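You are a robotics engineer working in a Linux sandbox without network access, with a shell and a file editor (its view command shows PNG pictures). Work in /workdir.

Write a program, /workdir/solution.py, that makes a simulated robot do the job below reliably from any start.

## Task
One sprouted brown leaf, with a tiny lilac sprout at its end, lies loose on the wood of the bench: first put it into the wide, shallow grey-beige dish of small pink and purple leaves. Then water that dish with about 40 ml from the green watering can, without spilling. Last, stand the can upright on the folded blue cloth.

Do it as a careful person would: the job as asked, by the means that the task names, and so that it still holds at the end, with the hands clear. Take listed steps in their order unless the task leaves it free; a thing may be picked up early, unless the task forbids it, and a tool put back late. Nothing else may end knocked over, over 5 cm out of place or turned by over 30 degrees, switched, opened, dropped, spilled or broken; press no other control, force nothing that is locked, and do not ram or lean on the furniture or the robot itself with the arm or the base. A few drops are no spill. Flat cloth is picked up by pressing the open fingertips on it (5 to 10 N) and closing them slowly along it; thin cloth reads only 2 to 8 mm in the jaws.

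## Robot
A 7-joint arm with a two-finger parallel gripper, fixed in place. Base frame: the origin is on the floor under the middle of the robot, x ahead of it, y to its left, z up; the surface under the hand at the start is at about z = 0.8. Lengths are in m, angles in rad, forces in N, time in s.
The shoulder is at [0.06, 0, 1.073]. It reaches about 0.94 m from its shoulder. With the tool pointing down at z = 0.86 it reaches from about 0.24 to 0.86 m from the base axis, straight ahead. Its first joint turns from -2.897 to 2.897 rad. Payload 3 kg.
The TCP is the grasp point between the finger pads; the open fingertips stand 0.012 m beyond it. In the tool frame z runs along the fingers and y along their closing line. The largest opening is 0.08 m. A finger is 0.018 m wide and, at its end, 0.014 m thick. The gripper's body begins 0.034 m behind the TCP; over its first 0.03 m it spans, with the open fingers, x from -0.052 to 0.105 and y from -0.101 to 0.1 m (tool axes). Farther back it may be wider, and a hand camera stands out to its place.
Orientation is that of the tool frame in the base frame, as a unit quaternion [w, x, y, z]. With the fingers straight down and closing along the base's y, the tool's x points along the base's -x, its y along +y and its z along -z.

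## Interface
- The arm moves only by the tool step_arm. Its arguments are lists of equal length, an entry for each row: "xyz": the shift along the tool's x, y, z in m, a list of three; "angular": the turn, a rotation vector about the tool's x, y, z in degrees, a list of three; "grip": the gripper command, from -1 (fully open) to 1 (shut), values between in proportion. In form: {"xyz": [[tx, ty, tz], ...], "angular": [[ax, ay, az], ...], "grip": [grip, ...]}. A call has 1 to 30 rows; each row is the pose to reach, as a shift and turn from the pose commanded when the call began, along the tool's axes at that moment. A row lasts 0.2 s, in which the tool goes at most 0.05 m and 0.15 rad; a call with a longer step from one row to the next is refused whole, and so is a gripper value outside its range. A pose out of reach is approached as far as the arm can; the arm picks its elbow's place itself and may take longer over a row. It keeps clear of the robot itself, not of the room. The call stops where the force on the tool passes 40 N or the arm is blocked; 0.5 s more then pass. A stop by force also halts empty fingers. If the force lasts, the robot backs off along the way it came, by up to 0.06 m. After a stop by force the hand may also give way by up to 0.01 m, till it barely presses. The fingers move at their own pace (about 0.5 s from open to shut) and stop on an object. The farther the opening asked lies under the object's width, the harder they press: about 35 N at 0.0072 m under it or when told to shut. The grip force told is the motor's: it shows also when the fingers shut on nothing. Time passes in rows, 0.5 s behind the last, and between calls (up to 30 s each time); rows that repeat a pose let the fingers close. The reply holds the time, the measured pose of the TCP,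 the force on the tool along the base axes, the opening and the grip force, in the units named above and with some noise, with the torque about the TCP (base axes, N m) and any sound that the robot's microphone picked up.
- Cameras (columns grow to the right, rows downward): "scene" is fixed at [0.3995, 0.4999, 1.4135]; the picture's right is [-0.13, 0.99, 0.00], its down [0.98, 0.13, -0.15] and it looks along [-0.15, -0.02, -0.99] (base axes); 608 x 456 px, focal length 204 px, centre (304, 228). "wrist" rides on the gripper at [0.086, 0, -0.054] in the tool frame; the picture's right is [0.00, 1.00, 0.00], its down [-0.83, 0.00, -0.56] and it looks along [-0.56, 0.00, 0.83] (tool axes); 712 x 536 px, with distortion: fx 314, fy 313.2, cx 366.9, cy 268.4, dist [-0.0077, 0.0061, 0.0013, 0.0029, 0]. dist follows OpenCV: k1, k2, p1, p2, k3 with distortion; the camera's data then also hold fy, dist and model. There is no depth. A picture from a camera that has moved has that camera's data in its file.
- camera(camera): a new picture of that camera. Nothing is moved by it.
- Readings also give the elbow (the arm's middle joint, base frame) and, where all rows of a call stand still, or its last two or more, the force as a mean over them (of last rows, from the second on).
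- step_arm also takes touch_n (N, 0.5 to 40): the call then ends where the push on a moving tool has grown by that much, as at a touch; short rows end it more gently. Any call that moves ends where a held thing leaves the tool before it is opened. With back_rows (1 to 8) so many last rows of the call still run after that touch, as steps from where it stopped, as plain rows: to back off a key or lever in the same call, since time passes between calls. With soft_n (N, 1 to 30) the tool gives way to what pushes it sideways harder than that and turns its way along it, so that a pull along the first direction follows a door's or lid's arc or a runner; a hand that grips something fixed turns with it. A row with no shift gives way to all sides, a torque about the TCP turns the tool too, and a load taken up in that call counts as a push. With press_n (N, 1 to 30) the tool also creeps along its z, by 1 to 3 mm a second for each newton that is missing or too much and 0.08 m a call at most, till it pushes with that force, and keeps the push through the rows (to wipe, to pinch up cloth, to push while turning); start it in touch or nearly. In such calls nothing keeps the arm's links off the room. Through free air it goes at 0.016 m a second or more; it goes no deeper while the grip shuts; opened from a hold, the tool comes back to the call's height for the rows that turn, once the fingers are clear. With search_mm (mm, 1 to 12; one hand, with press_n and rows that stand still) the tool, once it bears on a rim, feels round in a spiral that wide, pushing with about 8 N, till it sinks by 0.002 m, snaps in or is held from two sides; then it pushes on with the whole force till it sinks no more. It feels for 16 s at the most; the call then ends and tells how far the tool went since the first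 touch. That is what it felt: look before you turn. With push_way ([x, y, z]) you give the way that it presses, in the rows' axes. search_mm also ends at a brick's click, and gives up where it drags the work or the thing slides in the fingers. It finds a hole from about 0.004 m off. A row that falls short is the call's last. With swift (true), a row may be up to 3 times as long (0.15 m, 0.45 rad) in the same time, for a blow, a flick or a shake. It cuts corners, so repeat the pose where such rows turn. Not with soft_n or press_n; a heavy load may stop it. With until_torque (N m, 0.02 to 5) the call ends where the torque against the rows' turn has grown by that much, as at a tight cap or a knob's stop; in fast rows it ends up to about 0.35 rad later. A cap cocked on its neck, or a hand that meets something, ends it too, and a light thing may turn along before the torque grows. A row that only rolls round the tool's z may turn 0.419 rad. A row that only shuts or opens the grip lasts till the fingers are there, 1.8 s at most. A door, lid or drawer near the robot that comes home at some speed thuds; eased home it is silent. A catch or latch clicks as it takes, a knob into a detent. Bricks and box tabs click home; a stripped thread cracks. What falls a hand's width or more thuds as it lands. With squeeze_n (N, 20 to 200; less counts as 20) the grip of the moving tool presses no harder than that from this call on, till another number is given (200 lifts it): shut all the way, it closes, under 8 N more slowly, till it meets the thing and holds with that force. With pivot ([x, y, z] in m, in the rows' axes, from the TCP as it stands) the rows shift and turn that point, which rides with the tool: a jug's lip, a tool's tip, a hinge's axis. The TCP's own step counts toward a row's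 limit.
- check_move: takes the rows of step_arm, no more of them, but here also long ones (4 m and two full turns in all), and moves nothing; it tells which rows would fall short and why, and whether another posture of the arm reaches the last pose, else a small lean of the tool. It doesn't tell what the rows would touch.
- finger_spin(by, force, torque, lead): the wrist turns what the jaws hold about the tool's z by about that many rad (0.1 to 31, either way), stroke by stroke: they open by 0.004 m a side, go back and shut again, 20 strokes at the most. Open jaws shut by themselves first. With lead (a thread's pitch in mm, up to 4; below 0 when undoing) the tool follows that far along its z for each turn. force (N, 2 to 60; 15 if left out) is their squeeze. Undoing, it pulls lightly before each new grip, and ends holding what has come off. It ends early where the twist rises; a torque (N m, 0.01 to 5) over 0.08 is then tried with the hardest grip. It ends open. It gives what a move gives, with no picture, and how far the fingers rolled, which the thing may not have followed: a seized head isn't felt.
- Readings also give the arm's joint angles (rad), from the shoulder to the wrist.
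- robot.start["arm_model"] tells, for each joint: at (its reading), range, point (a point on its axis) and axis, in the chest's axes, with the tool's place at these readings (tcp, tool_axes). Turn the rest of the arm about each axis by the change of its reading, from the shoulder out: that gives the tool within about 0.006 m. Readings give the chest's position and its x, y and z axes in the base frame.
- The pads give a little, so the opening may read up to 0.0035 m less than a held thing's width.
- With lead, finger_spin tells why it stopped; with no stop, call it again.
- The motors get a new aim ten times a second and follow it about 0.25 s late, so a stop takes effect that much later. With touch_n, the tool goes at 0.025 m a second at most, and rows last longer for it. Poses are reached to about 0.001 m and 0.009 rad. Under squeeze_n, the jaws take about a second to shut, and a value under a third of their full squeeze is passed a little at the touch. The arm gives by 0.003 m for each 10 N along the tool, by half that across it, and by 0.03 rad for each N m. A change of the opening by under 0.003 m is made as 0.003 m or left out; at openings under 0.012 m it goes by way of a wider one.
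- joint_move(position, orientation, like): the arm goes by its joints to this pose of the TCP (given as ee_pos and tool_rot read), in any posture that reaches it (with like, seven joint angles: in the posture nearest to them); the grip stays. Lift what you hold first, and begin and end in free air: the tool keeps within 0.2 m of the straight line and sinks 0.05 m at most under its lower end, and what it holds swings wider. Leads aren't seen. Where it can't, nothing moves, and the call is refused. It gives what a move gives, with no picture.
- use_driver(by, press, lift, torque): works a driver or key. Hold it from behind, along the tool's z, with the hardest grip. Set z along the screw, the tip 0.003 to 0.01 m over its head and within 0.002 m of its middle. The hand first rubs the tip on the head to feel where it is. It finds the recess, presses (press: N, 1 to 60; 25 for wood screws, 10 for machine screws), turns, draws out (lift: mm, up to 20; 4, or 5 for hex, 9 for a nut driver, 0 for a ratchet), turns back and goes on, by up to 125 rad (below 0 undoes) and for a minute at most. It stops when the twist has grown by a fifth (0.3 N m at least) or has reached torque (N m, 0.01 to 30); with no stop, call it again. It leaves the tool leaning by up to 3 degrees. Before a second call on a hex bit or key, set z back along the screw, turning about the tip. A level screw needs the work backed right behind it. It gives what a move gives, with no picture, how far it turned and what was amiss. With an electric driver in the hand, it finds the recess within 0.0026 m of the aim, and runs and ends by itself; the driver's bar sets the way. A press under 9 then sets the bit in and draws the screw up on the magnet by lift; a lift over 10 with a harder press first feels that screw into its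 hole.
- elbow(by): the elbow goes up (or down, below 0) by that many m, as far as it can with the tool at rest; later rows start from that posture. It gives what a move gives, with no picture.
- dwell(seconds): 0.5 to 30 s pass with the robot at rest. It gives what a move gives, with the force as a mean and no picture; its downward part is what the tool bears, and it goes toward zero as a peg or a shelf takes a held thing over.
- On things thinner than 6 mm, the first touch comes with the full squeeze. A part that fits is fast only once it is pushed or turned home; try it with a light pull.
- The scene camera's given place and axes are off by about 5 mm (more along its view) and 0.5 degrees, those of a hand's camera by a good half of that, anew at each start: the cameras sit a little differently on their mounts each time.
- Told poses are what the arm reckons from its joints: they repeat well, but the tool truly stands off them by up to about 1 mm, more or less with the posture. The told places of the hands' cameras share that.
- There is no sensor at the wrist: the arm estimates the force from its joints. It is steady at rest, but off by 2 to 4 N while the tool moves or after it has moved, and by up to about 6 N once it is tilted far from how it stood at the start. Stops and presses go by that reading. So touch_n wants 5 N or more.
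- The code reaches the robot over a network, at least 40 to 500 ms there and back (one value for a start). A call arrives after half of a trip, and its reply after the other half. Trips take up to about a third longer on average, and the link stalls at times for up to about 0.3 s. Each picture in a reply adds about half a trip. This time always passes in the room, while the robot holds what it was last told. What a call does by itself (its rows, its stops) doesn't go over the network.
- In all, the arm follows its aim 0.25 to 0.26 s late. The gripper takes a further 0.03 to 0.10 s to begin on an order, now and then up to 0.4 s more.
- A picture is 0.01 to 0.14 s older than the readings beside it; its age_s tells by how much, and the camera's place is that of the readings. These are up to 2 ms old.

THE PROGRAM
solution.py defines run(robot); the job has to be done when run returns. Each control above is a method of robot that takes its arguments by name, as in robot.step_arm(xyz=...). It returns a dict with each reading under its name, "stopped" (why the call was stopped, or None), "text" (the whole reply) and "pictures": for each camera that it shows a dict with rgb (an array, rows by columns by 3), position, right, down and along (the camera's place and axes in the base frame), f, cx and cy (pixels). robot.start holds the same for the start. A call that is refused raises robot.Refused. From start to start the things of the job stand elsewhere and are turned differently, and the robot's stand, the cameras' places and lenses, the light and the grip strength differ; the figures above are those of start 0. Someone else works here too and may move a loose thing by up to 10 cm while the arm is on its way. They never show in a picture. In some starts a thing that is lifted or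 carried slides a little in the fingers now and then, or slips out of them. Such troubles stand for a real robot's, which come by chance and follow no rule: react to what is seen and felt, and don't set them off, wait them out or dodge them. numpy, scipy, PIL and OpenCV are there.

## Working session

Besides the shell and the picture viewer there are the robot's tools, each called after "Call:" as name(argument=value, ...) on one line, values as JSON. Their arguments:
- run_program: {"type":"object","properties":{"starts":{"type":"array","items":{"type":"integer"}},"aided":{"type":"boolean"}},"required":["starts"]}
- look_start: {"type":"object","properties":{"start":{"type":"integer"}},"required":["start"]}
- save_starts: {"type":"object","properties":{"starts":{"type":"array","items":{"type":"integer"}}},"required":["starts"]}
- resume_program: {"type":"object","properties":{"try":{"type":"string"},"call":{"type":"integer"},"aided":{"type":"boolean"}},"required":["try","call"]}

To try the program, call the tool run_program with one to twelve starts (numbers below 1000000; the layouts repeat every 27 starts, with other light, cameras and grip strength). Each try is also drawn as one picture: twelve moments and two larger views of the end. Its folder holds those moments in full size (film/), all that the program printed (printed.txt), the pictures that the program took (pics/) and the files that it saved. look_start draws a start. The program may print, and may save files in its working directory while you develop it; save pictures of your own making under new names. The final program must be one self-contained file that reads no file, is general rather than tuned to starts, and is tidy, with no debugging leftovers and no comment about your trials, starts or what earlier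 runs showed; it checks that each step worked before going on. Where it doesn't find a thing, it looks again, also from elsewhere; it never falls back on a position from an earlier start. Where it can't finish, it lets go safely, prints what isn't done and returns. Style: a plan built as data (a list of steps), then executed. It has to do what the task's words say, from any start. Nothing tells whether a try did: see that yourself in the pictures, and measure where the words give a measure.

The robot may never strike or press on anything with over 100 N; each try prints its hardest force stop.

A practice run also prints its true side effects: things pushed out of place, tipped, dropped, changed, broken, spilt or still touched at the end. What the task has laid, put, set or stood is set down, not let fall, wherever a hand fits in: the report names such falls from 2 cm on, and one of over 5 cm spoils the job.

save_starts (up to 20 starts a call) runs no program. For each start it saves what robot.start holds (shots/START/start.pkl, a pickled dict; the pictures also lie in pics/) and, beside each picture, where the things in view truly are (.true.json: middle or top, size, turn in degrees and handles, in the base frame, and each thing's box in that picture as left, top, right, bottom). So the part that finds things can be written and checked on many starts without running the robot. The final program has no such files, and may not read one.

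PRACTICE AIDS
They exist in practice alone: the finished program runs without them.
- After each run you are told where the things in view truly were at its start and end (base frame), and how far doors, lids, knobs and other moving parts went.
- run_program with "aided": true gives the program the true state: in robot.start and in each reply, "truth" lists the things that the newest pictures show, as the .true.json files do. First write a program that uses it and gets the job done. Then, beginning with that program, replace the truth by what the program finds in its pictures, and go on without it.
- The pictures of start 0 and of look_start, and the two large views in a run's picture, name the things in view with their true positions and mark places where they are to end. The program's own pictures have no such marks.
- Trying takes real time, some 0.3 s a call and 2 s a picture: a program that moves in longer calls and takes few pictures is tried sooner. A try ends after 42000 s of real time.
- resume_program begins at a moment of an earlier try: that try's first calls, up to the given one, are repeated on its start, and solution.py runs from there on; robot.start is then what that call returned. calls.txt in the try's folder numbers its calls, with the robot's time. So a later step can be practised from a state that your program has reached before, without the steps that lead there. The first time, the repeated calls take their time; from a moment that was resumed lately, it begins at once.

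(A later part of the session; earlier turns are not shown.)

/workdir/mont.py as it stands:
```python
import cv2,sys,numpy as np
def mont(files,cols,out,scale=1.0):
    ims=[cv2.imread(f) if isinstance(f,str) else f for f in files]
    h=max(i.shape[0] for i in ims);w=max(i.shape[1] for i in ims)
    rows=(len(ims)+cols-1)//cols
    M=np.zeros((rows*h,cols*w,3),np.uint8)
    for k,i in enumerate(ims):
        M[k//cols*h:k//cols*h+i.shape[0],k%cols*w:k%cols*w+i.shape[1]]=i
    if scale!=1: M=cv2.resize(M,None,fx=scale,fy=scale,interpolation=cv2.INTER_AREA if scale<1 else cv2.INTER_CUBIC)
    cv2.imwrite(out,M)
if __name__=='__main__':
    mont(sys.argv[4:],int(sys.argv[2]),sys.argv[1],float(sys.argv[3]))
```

View /workdir/v/a.png

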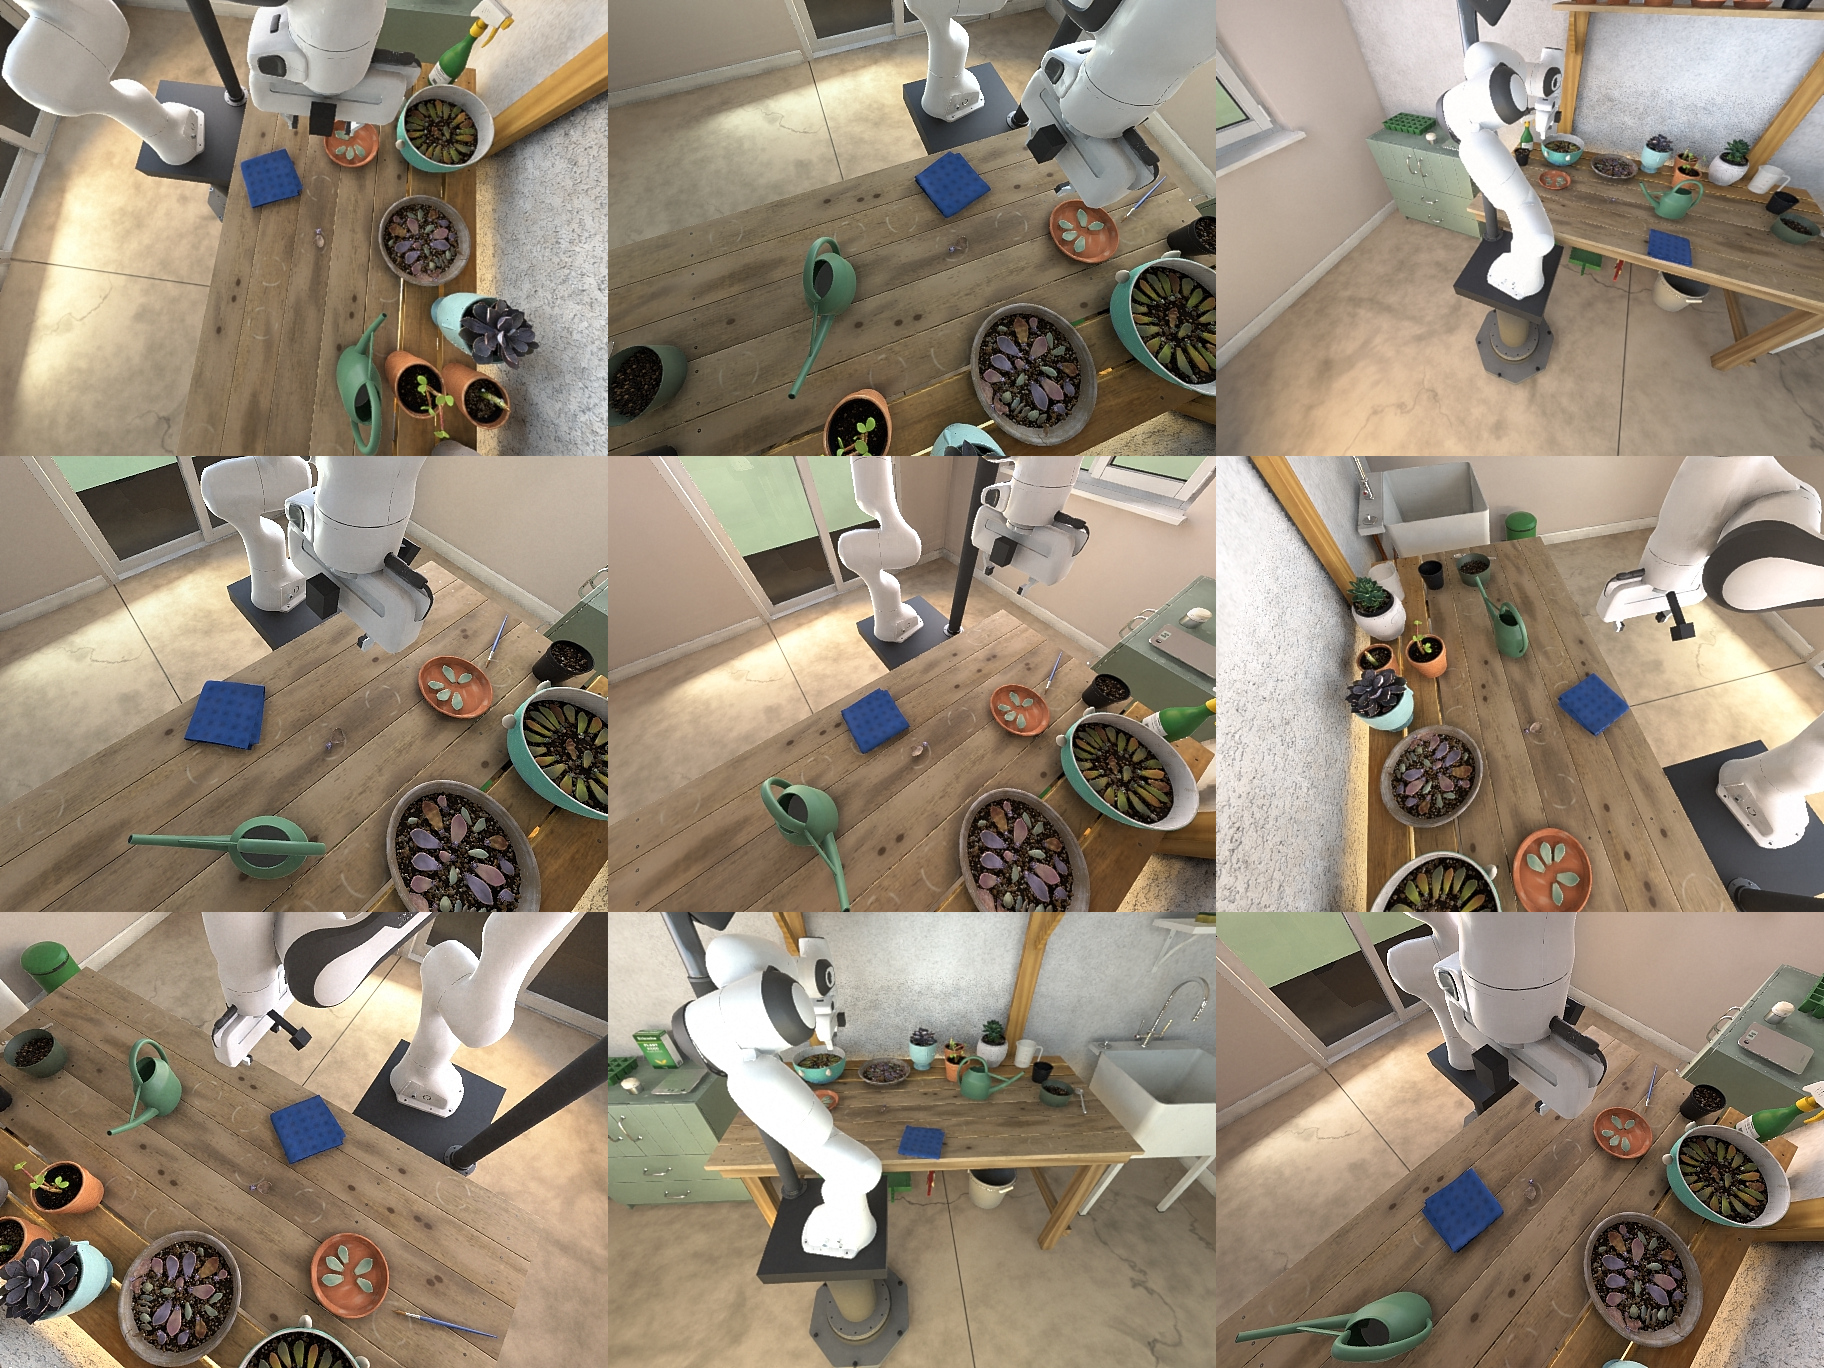

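```bash
cd /workdir; python3 mont.py v/a.png 3 1 shots/{11,14,17,18,19,20,24,25,38}/pics/000_scene.png; python3 mont.py v/b.png 3 0.85 shots/{1,3,5,11,15,20,24,12,23}/pics/000_wrist.png
```

```text
(no output)
```

View /workdir/v/a.png

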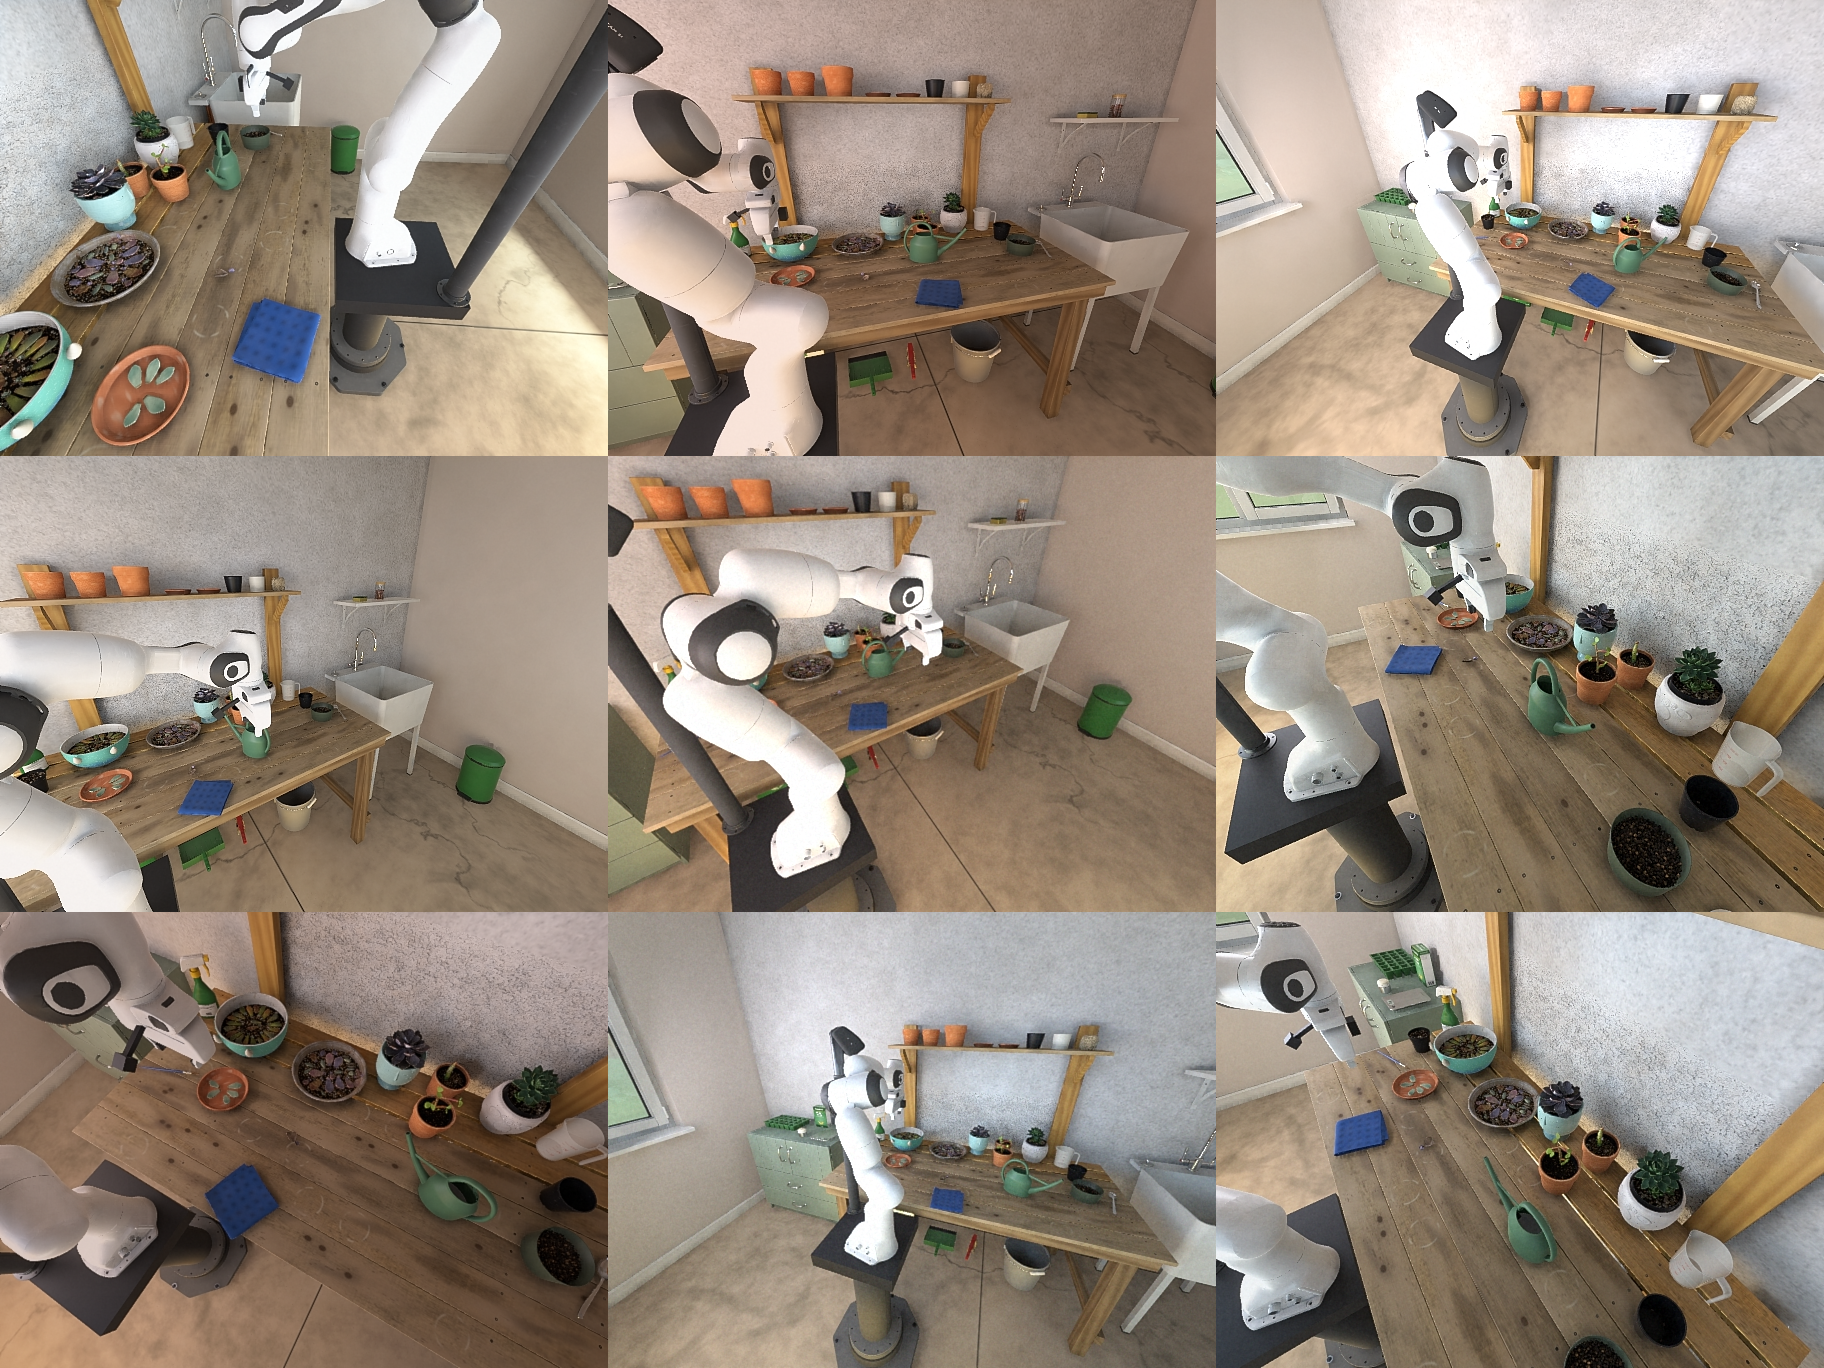

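View /workdir/v/b.png

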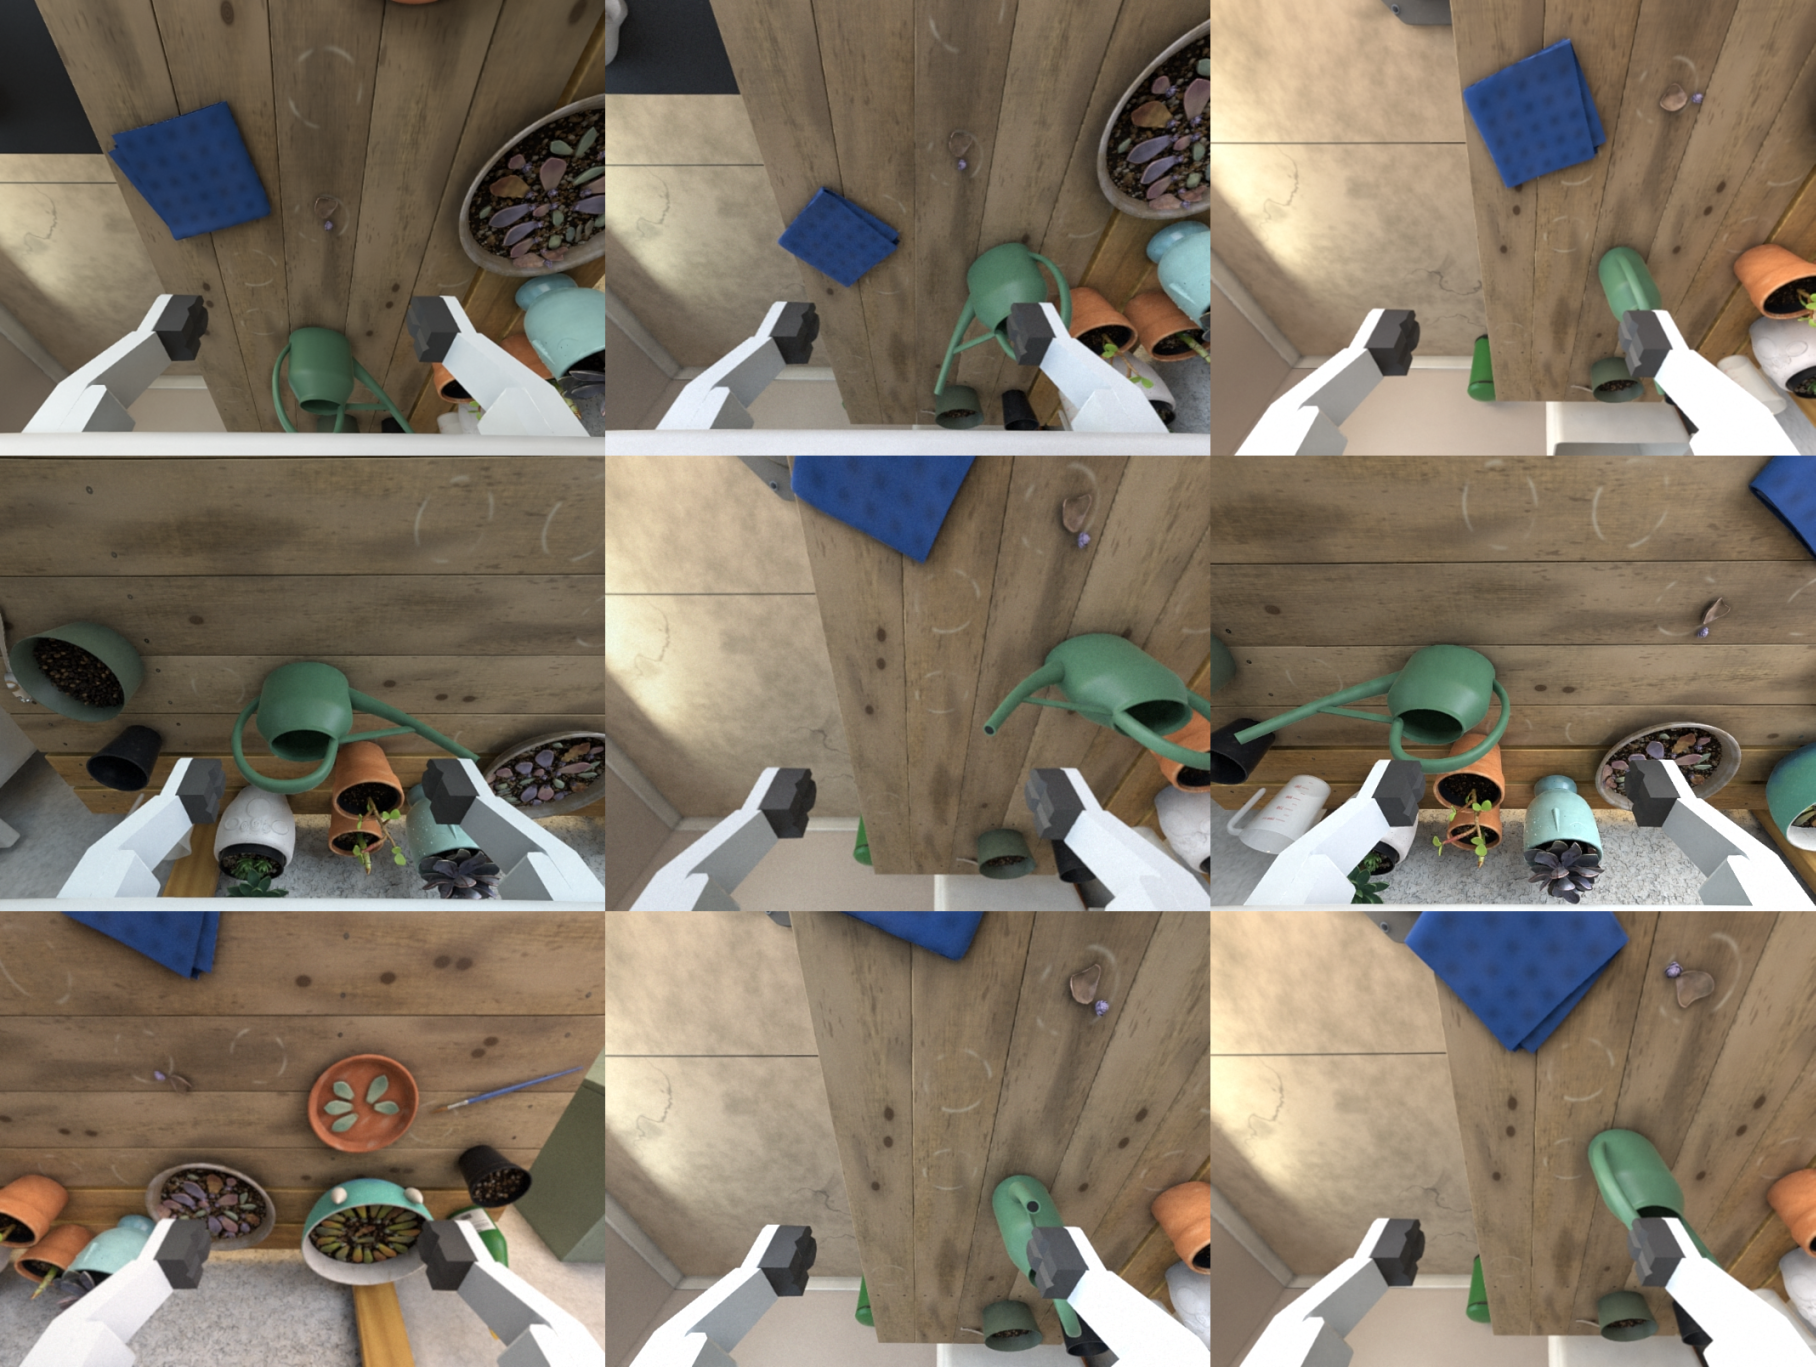

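```bash
cd /workdir; mkdir -p dev; cat > dev/base.py <<'E'
import math, pickle, time
import numpy as np, cv2
from scipy.spatial.transform import Rotation as Rot

def unit(v):
    v=np.asarray(v,float); return v/np.linalg.norm(v)
def rot(axis,ang): return Rot.from_rotvec(unit(axis)*ang).as_matrix()
def q2R(q): return Rot.from_quat([q[1],q[2],q[3],q[0]]).as_matrix()
def R2q(R):
    q=Rot.from_matrix(R).as_quat(); return [float(q[3]),float(q[0]),float(q[1]),float(q[2])]
def frame(z,x):
    z=unit(z); x=np.asarray(x,float); x=unit(x-z*(x@z)); return np.column_stack([x,np.cross(z,x),z])
def hd(a): return np.array([math.cos(a),math.sin(a),0.0])
UP=np.array([0,0,1.0])

class Arm:
    def __init__(s,robot):
        s.r=robot; s.last=robot.start; s.grip=-1.0 if robot.start['gripper_width']>0.07 else 1.0
        s.sync(); s.log=[]; s.pics=[]
    def sync(s):
        s.p=np.array(s.last['ee_pos'],float); s.R=q2R(s.last['tool_rot'])
    def meas(s): return np.array(s.last['ee_pos'],float), q2R(s.last['tool_rot'])
    def note(s,res):
        s.last=res; s.log.append({k:v for k,v in res.items() if k not in('pictures',)})
        return res
    def rows(s,poses,grip=None,**kw):
        if grip is not None: s.grip=grip
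        for i in range(0,len(poses),30):
            ch=poses[i:i+30]
            xyz=[(s.R.T@(p-s.p)).tolist() for p,R in ch]
            ang=[np.degrees(Rot.from_matrix(s.R.T@R).as_rotvec()).tolist() for p,R in ch]
            res=s.note(s.r.step_arm(xyz=xyz,angular=ang,grip=[s.grip]*len(ch),**kw))
            s.p,s.R=ch[-1][0].copy(),ch[-1][1].copy()
            if res['stopped']:
                print('STOP',res['stopped']); s.sync(); break
        return res
    def go(s,p,R=None,v=0.04,w=0.12,hold=0,**kw):
        p=np.asarray(p,float); R=s.R if R is None else R
        rv=Rot.from_matrix(s.R.T@R).as_rotvec()
        n=max(1,math.ceil(np.linalg.norm(p-s.p)/v),math.ceil(np.linalg.norm(rv)/w))
        poses=[(s.p+(p-s.p)*k/n, s.R@Rot.from_rotvec(rv*k/n).as_matrix()) for k in range(1,n+1)]
        return s.rows(poses+[poses[-1]]*hold,**kw)
    def jmove(s,p,R,like=None):
        kw={} if like is None else {'like':[float(a) for a in like]}
        res=s.note(s.r.joint_move(position=[float(a) for a in p],orientation=R2q(R),**kw))
        s.p,s.R=np.array(p,float),R.copy()
        if res['stopped']: print('STOP',res['stopped']); s.sync()
        return res
    def pic(s,cam='wrist',tag=''):
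        res=s.r.camera(camera=cam); p=dict(res['pictures'][cam]); p['truth']=res.get('truth'); p['tag']=tag
        p['ee']=s.meas(); s.pics.append(p); return p
    def save(s):
        pickle.dump({'log':s.log,'pics':s.pics},open('rec.pkl','wb'))
def thing(tr,name):
    if isinstance(tr,dict): tr=tr.get('things',tr)
    for t in tr:
        if t['name']==name: return t
CAMP=np.array([0.086,0,-0.054]); CAMA=unit([-0.56,0,0.83])
def look_pose(target,dist,az,el):
    """camera looks at target along azimuth az, el below the horizon; picture upright (tool x up) if flip"""
    a=hd(az)*math.cos(el)-UP*math.sin(el)
    C=frame(a,-hd(az)*math.sin(el)-UP*math.cos(el))
    T=frame(CAMA,[-1,0,0])
    R=C@T.T
    return np.asarray(target)-a*dist-R@CAMP,R
E
cat > dev/e1.py <<'E'
def run(robot):
    A=Arm(robot); tr=robot.start['truth']
    print(type(tr), str(tr)[:300])
    can=thing(tr,'watering can'); leaf=thing(tr,'sprouted brown leaf'); dish=thing(tr,'leaf dish')
    L=np.array(leaf['centre']); c=np.array(can['centre'])
    r=A.go(A.p+[0,0,0.02]); print(r['text']); print(r.keys(), r['pictures'].keys())
    r=robot.camera(camera='wrist'); print(r['text']); print(r.keys())
    r=robot.dwell(seconds=1.0); print(r['text'])
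    r=robot.check_move(xyz=[[0,0.5,0]],angular=[[0,0,0]],grip=[-1]); print(r['text'], r.keys())
    for az,el,d in [(1.1,90,0.2),(1.1,90,0.13),(1.1,60,0.14),(0.1,60,0.15),(2.1,60,0.15),(1.1,45,0.16)]:
        p,R=look_pose(L,d,az,math.radians(el))
        p2,R2=look_pose(L,d,az+math.pi,math.pi-math.radians(el))
        if el<70: p,R=p2,R2
        print(az,el,d,p)
        if p[2]<0.86: p=p+[0,0,0.86-p[2]]
        A.go(p,R,hold=1); A.pic(tag='leaf'); print(A.last['joint angles'])
    A.go(A.p+[0,0,0.2])
    A.save()
E
cat dev/base.py dev/e1.py > solution.py; python3 -c "
exec(open('dev/base.py').read())
for az,el,d in [(1.1,90,0.2),(1.1,60,0.14)]:
  for p,R in (look_pose([0.3,0.5,0.81],d,az,math.radians(el)),look_pose([0.3,0.5,0.81],d,az+math.pi,math.pi-math.radians(el))): print(p,R.round(2))
"
```

```text
[0.28136234 0.46338147 0.91713601] [[ 0.38  0.89  0.25]
 [ 0.74 -0.45  0.5 ]
 [ 0.56  0.   -0.83]]
[0.31863766 0.53661853 0.91713601] [[-0.38 -0.89 -0.25]
 [-0.74  0.45 -0.5 ]
 [ 0.56  0.   -0.83]]
[0.27316896 0.44728345 0.83027664] [[ 0.2   0.89  0.41]
 [ 0.39 -0.45  0.8 ]
 [ 0.9   0.   -0.44]]
[0.30545033 0.5107086  0.87136532] [[-0.45 -0.89 -0.03]
 [-0.89  0.45 -0.06]
 [ 0.07  0.   -1.  ]]
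```

```bash
cd /workdir; python3 - <<'E'
s=open('dev/base.py').read()
s=s.replace("C=frame(a,-hd(az)*math.sin(el)-UP*math.cos(el))","C=frame(a,hd(az)*math.sin(el)+UP*math.cos(el))")
open('dev/base.py','w').write(s)
E
cat > dev/e1.py <<'E'
def run(robot):
    A=Arm(robot); tr=robot.start['truth']
    print(type(tr), str(tr)[:300])
    can=thing(tr,'watering can'); leaf=thing(tr,'sprouted brown leaf'); dish=thing(tr,'leaf dish')
    L=np.array(leaf['centre']); c=np.array(can['centre'])
    r=A.go(A.p+[0,0,0.02]); print(r['text']); print(r.keys(), r['pictures'].keys())
    r=robot.camera(camera='wrist'); print(r['text']); print(r.keys())
    r=robot.dwell(seconds=1.0); print(r['text'])
    r=robot.check_move(xyz=[[0,0.5,0]],angular=[[0,0,0]],grip=[-1]); print(r['text'], r.keys())
    for az,el,d in [(0.6,90,0.2),(0.6,90,0.13),(0.6,55,0.15),(-0.6,55,0.15),(1.8,55,0.15),(1.1,45,0.18)]:
        p,R=look_pose(L,d,az,math.radians(el))
        print(az,el,d,p)
        if p[2]<0.86: p=p+[0,0,0.86-p[2]]
        A.go(p,R,hold=1); A.pic(tag='leaf'); print(A.last['joint angles'])
    A.go(A.p+[0,0,0.25])
    for az,el,d in [(0.8,90,0.35),(0.8,60,0.35),(0.0,60,0.33),(-0.5,45,0.3),(1.5,45,0.3),(0.9,30,0.3),(1.4,25,0.28)]:
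        p,R=look_pose(c,d,az,math.radians(el))
        print(az,el,d,p)
        A.go(p,R,hold=1); A.pic(tag='can'); print(A.last['joint angles'])
    A.save()
E
cat dev/base.py dev/e1.py > solution.py
```

```text
(no output)
```

Call:
run_program(starts=[10], aided=true)

```text
start 10: the program ran to its end; ended at 45 s after 31 calls; force stops 0; side effects: none; picture: runs/003_start10/film.png
truly, at the start (base frame, m): sprouted brown leaf middle [0.308, 0.515, 0.809], turned -24.0 degrees; leaf dish middle [0.244, 0.825, 0.819], turned 0.0 degrees; watering can middle [0.508, 0.528, 0.894], turned -21.0 degrees; folded cleaning cloth middle [0.193, 0.317, 0.81], turned 114.0 degrees; callused leaf middle [-0.061, 0.566, 0.809], turned 0.0 degrees; callused leaf middle [-0.011, 0.567, 0.809], turned 0.0 degrees; callused leaf middle [-0.08, 0.596, 0.81], turned 0.0 degrees; wide clay saucer middle [-0.04, 0.595, 0.811], turned 0.0 degrees; callused leaf middle [-0.003, 0.596, 0.81], turned 0.0 degrees; callused leaf middle [-0.016, 0.624, 0.808], turned 0.0 degrees; leaf brush middle [-0.26, 0.57, 0.805], turned 20.0 degrees
truly, at the end (base frame, m): sprouted brown leaf middle [0.308, 0.515, 0.809], turned -24.0 degrees; leaf dish middle [0.244, 0.825, 0.819], turned 0.0 degrees; watering can middle [0.521, 0.537, 0.894], turned -42.0 degrees; folded cleaning cloth middle [0.193, 0.317, 0.81], turned 114.0 degrees; bare shrivelled leaf middle [0.313, 0.765, 0.82], turned 3.0 degrees
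0.0]
gripper_width: 0.0799
gripper_force: 0.0
joint angles: [1.333, -0.445, 0.443, 2.175, 0.188, 1.375, 1.7]
elbow: [0.009, -0.0579, 1.3901]
joints allow a turn about the tool's z of: [0.0, -5.76]
chest position: [-0.0002, 0.0, 1.0728]
chest axes: [[1.0, 0.0, 0.0], [0.0, 1.0, 0.0], [0.0, 0.0, 1.0]]
dict_keys(['stopped', 'text', 'clock', 'ee_pos', 'tool_rot', 'ft_force', 'moment', 'gripper_width', 'gripper_force', 'joint angles', 'elbow', "joints allow a turn about the tool's z of", 'chest position', 'chest axes', 'truth', 'pictures']) dict_keys([])
taken
dict_keys(['stopped', 'text', 'taken', 'truth', 'pictures'])
clock: 3.0
ee_pos: [-0.0686, 0.416, 1.1884]
tool_rot: [0.0, -0.001, 1.0, 0.0]
ft_force: [1.2, -1.0, 0.5]
mean force: [1.08, -1.03, 0.56]
moment: [0.09, 0.18, 0.0]
gripper_width: 0.0799
gripper_force: 0.1
joint angles: [1.333, -0.445, 0.443, 2.176, 0.188, 1.375, 1.7]
elbow: [0.009, -0.0579, 1.3901]
chest position: [-0.0002, 0.0, 1.0728]
chest axes: [[1.0, 0.0, 0.0], [0.0, 1.0, 0.0], [0.0, 0.0, 1.0]]
would fall short: row 1 (row 1: the arm is stretched; short by 0.196 m and 0.0 rad; no clear posture reaches the last pose from here) dict_keys(['stopped', 'text', 'would fall short', 'truth', 'pictures'])
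0.6 90 0.2 [0.34191194 0.53820041 0.91613601]
[0.995, 0.695, 0.023, 1.422, 0.213, 1.574, 0.354]
0.6 90 0.13 [0.34191194 0.53820041 0.84613601]
[0.993, 0.771, 0.028, 1.442, 0.209, 1.478, 0.339]
0.6 55 0.15 [0.30873125 0.51550027 0.87937057]
[1.162, 0.344, -0.04, 2.155, 0.016, 0.625, 0.515]
-0.6 55 0.15 [0.30873125 0.51449973 0.87937057]
[1.377, 0.358, -0.255, 2.143, 0.119, 0.653, 1.644]
1.8 55 0.15 [0.3077987  0.51586283 0.87937057]
[0.972, 0.349, 0.15, 2.152, -0.073, 0.632, -0.625]
1.1 45 0.18 [0.29323074 0.48598195 0.89966854]
[1.066, 0.187, 0.054, 2.396, -0.038, 0.367, 0.056]
0.8 90 0.35 [0.53662675 0.55747521 1.15113601]
[0.935, 0.833, -0.052, 0.559, 0.073, 2.093, 0.023]
0.8 60 0.35 [0.4432173  0.46129724 1.13723065]
[0.984, -0.143, -0.047, 2.201, 0.017, 0.897, 0.031]
0.0 60 0.33 [0.42501583 0.528      1.11991014]
[0.981, -0.016, 0.047, 2.08, 0.068, 0.869, 0.892]
-0.5 45 0.3 [0.40496023 0.58429089 1.06952135]
[1.079, 0.15, 0.084, 1.993, -0.36, 0.775, 1.824]
1.5 45 0.3 [0.49969452 0.41088092 1.06952135]
[0.88, -0.056, -0.086, 2.354, 0.394, 0.487, -1.127]
0.9 30 0.3 [0.40926303 0.4035758  1.03315184]
[1.152, -0.033, -0.044, 2.435, 2.007, -0.082, -1.918]
1.4 25 0.28 [0.48212454 0.37797711 1.01032608]
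[0.99, 0.024, -0.19, 2.426, 1.576, 0.377, -2.164]
```

```bash
cd /workdir; ls runs/003_start10 runs/003_start10/pics | head -60; head -30 runs/003_start10/printed.txt | cut -c1-400; cat runs/003_start10/calls.txt | head -8; python3 - <<'E'
import pickle,cv2
from mont import mont
d=pickle.load(open('runs/003_start10/rec.pkl','rb'))
mont([p['rgb'][:,:,::-1] for p in d['pics'][:6]],3,'v/a.png',0.85)
mont([p['rgb'][:,:,::-1] for p in d['pics'][6:]],3,'v/b.png',0.85)
E
```

```text
runs/003_start10:
calls.txt
film
film.png
pics
printed.txt
rec.pkl
solution.py

runs/003_start10/pics:
000_scene.json
000_scene.png
000_wrist.json
000_wrist.png
002_wrist.json
002_wrist.png
007_wrist.json
007_wrist.png
009_wrist.json
009_wrist.png
011_wrist.json
011_wrist.png
014_wrist.json
014_wrist.png
017_wrist.json
017_wrist.png
019_wrist.json
019_wrist.png
023_wrist.json
023_wrist.png
025_wrist.json
025_wrist.png
028_wrist.json
028_wrist.png
030_wrist.json
030_wrist.png
033_wrist.json
033_wrist.png
036_wrist.json
036_wrist.png
038_wrist.json
038_wrist.png
<class 'list'> [{'name': 'sprouted brown leaf', 'centre': [0.308, 0.515, 0.809], 'size': [0.048, 0.045, 0.021], 'yaw': -24.0, 'tilt': 42, 'foot_top_z': [0.779, 0.838]}, {'name': 'leaf dish', 'centre': [0.244, 0.825, 0.819], 'size': [0.259, 0.259, 0.039], 'yaw': 0.0, 'tilt': 0, 'foot_top_z': [0.8, 0.839]}, {'name':
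clock: 0.9
ee_pos: [-0.0686, 0.4161, 1.1887]
tool_rot: [0.0, -0.001, 1.0, 0.001]
ft_force: [1.3, -1.1, 0.4]
moment: [0.09, 0.19, 0.0]
gripper_width: 0.0799
gripper_force: 0.0
joint angles: [1.333, -0.445, 0.443, 2.175, 0.188, 1.375, 1.7]
elbow: [0.009, -0.0579, 1.3901]
joints allow a turn about the tool's z of: [0.0, -5.76]
chest position: [-0.0002, 0.0, 1.0728]
chest axes: [[1.0, 0.0, 0.0], [0.0, 1.0, 0.0], [0.0, 0.0, 1.0]]
dict_keys(['stopped', 'text', 'clock', 'ee_pos', 'tool_rot', 'ft_force', 'moment', 'gripper_width', 'gripper_force', 'joint angles', 'elbow', "joints allow a turn about the tool's z of", 'chest position', 'chest axes', 'truth', 'pictures']) dict_keys([])
taken
dict_keys(['stopped', 'text', 'taken', 'truth', 'pictures'])
clock: 3.0
ee_pos: [-0.0686, 0.416, 1.1884]
tool_rot: [0.0, -0.001, 1.0, 0.0]
ft_force: [1.2, -1.0, 0.5]
mean force: [1.08, -1.03, 0.56]
moment: [0.09, 0.18, 0.0]
gripper_width: 0.0799
gripper_force: 0.1
joint angles: [1.333, -0.445, 0.443, 2.176, 0.188, 1.375, 1.7]
elbow: [0.009, -0.0579, 1.3901]
chest position: [-0.0002, 0.0, 1.0728]
chest axes: [[1.0, 0.0, 0.0], [0.0, 1.0, 0.0], [0.0, 0.0, 1.0]]
would fall short: row 1 (row 1: the arm is stretched; short by 0.196 m and 0.0 rad; no clear posture reaches the last pose from here) dict_keys(['stopped', 'text', 'would fall short', 'truth', 'pictures'])
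0.6 90 0.2 [0.34191194 0.53820041 0.91613601]
1 0.9 s step_arm
2 1.1 s camera
3 3.0 s dwell
4 3.2 s check_move
5 6.9 s step_arm
6 7.2 s camera
7 8.7 s step_arm
8 8.9 s camera
```

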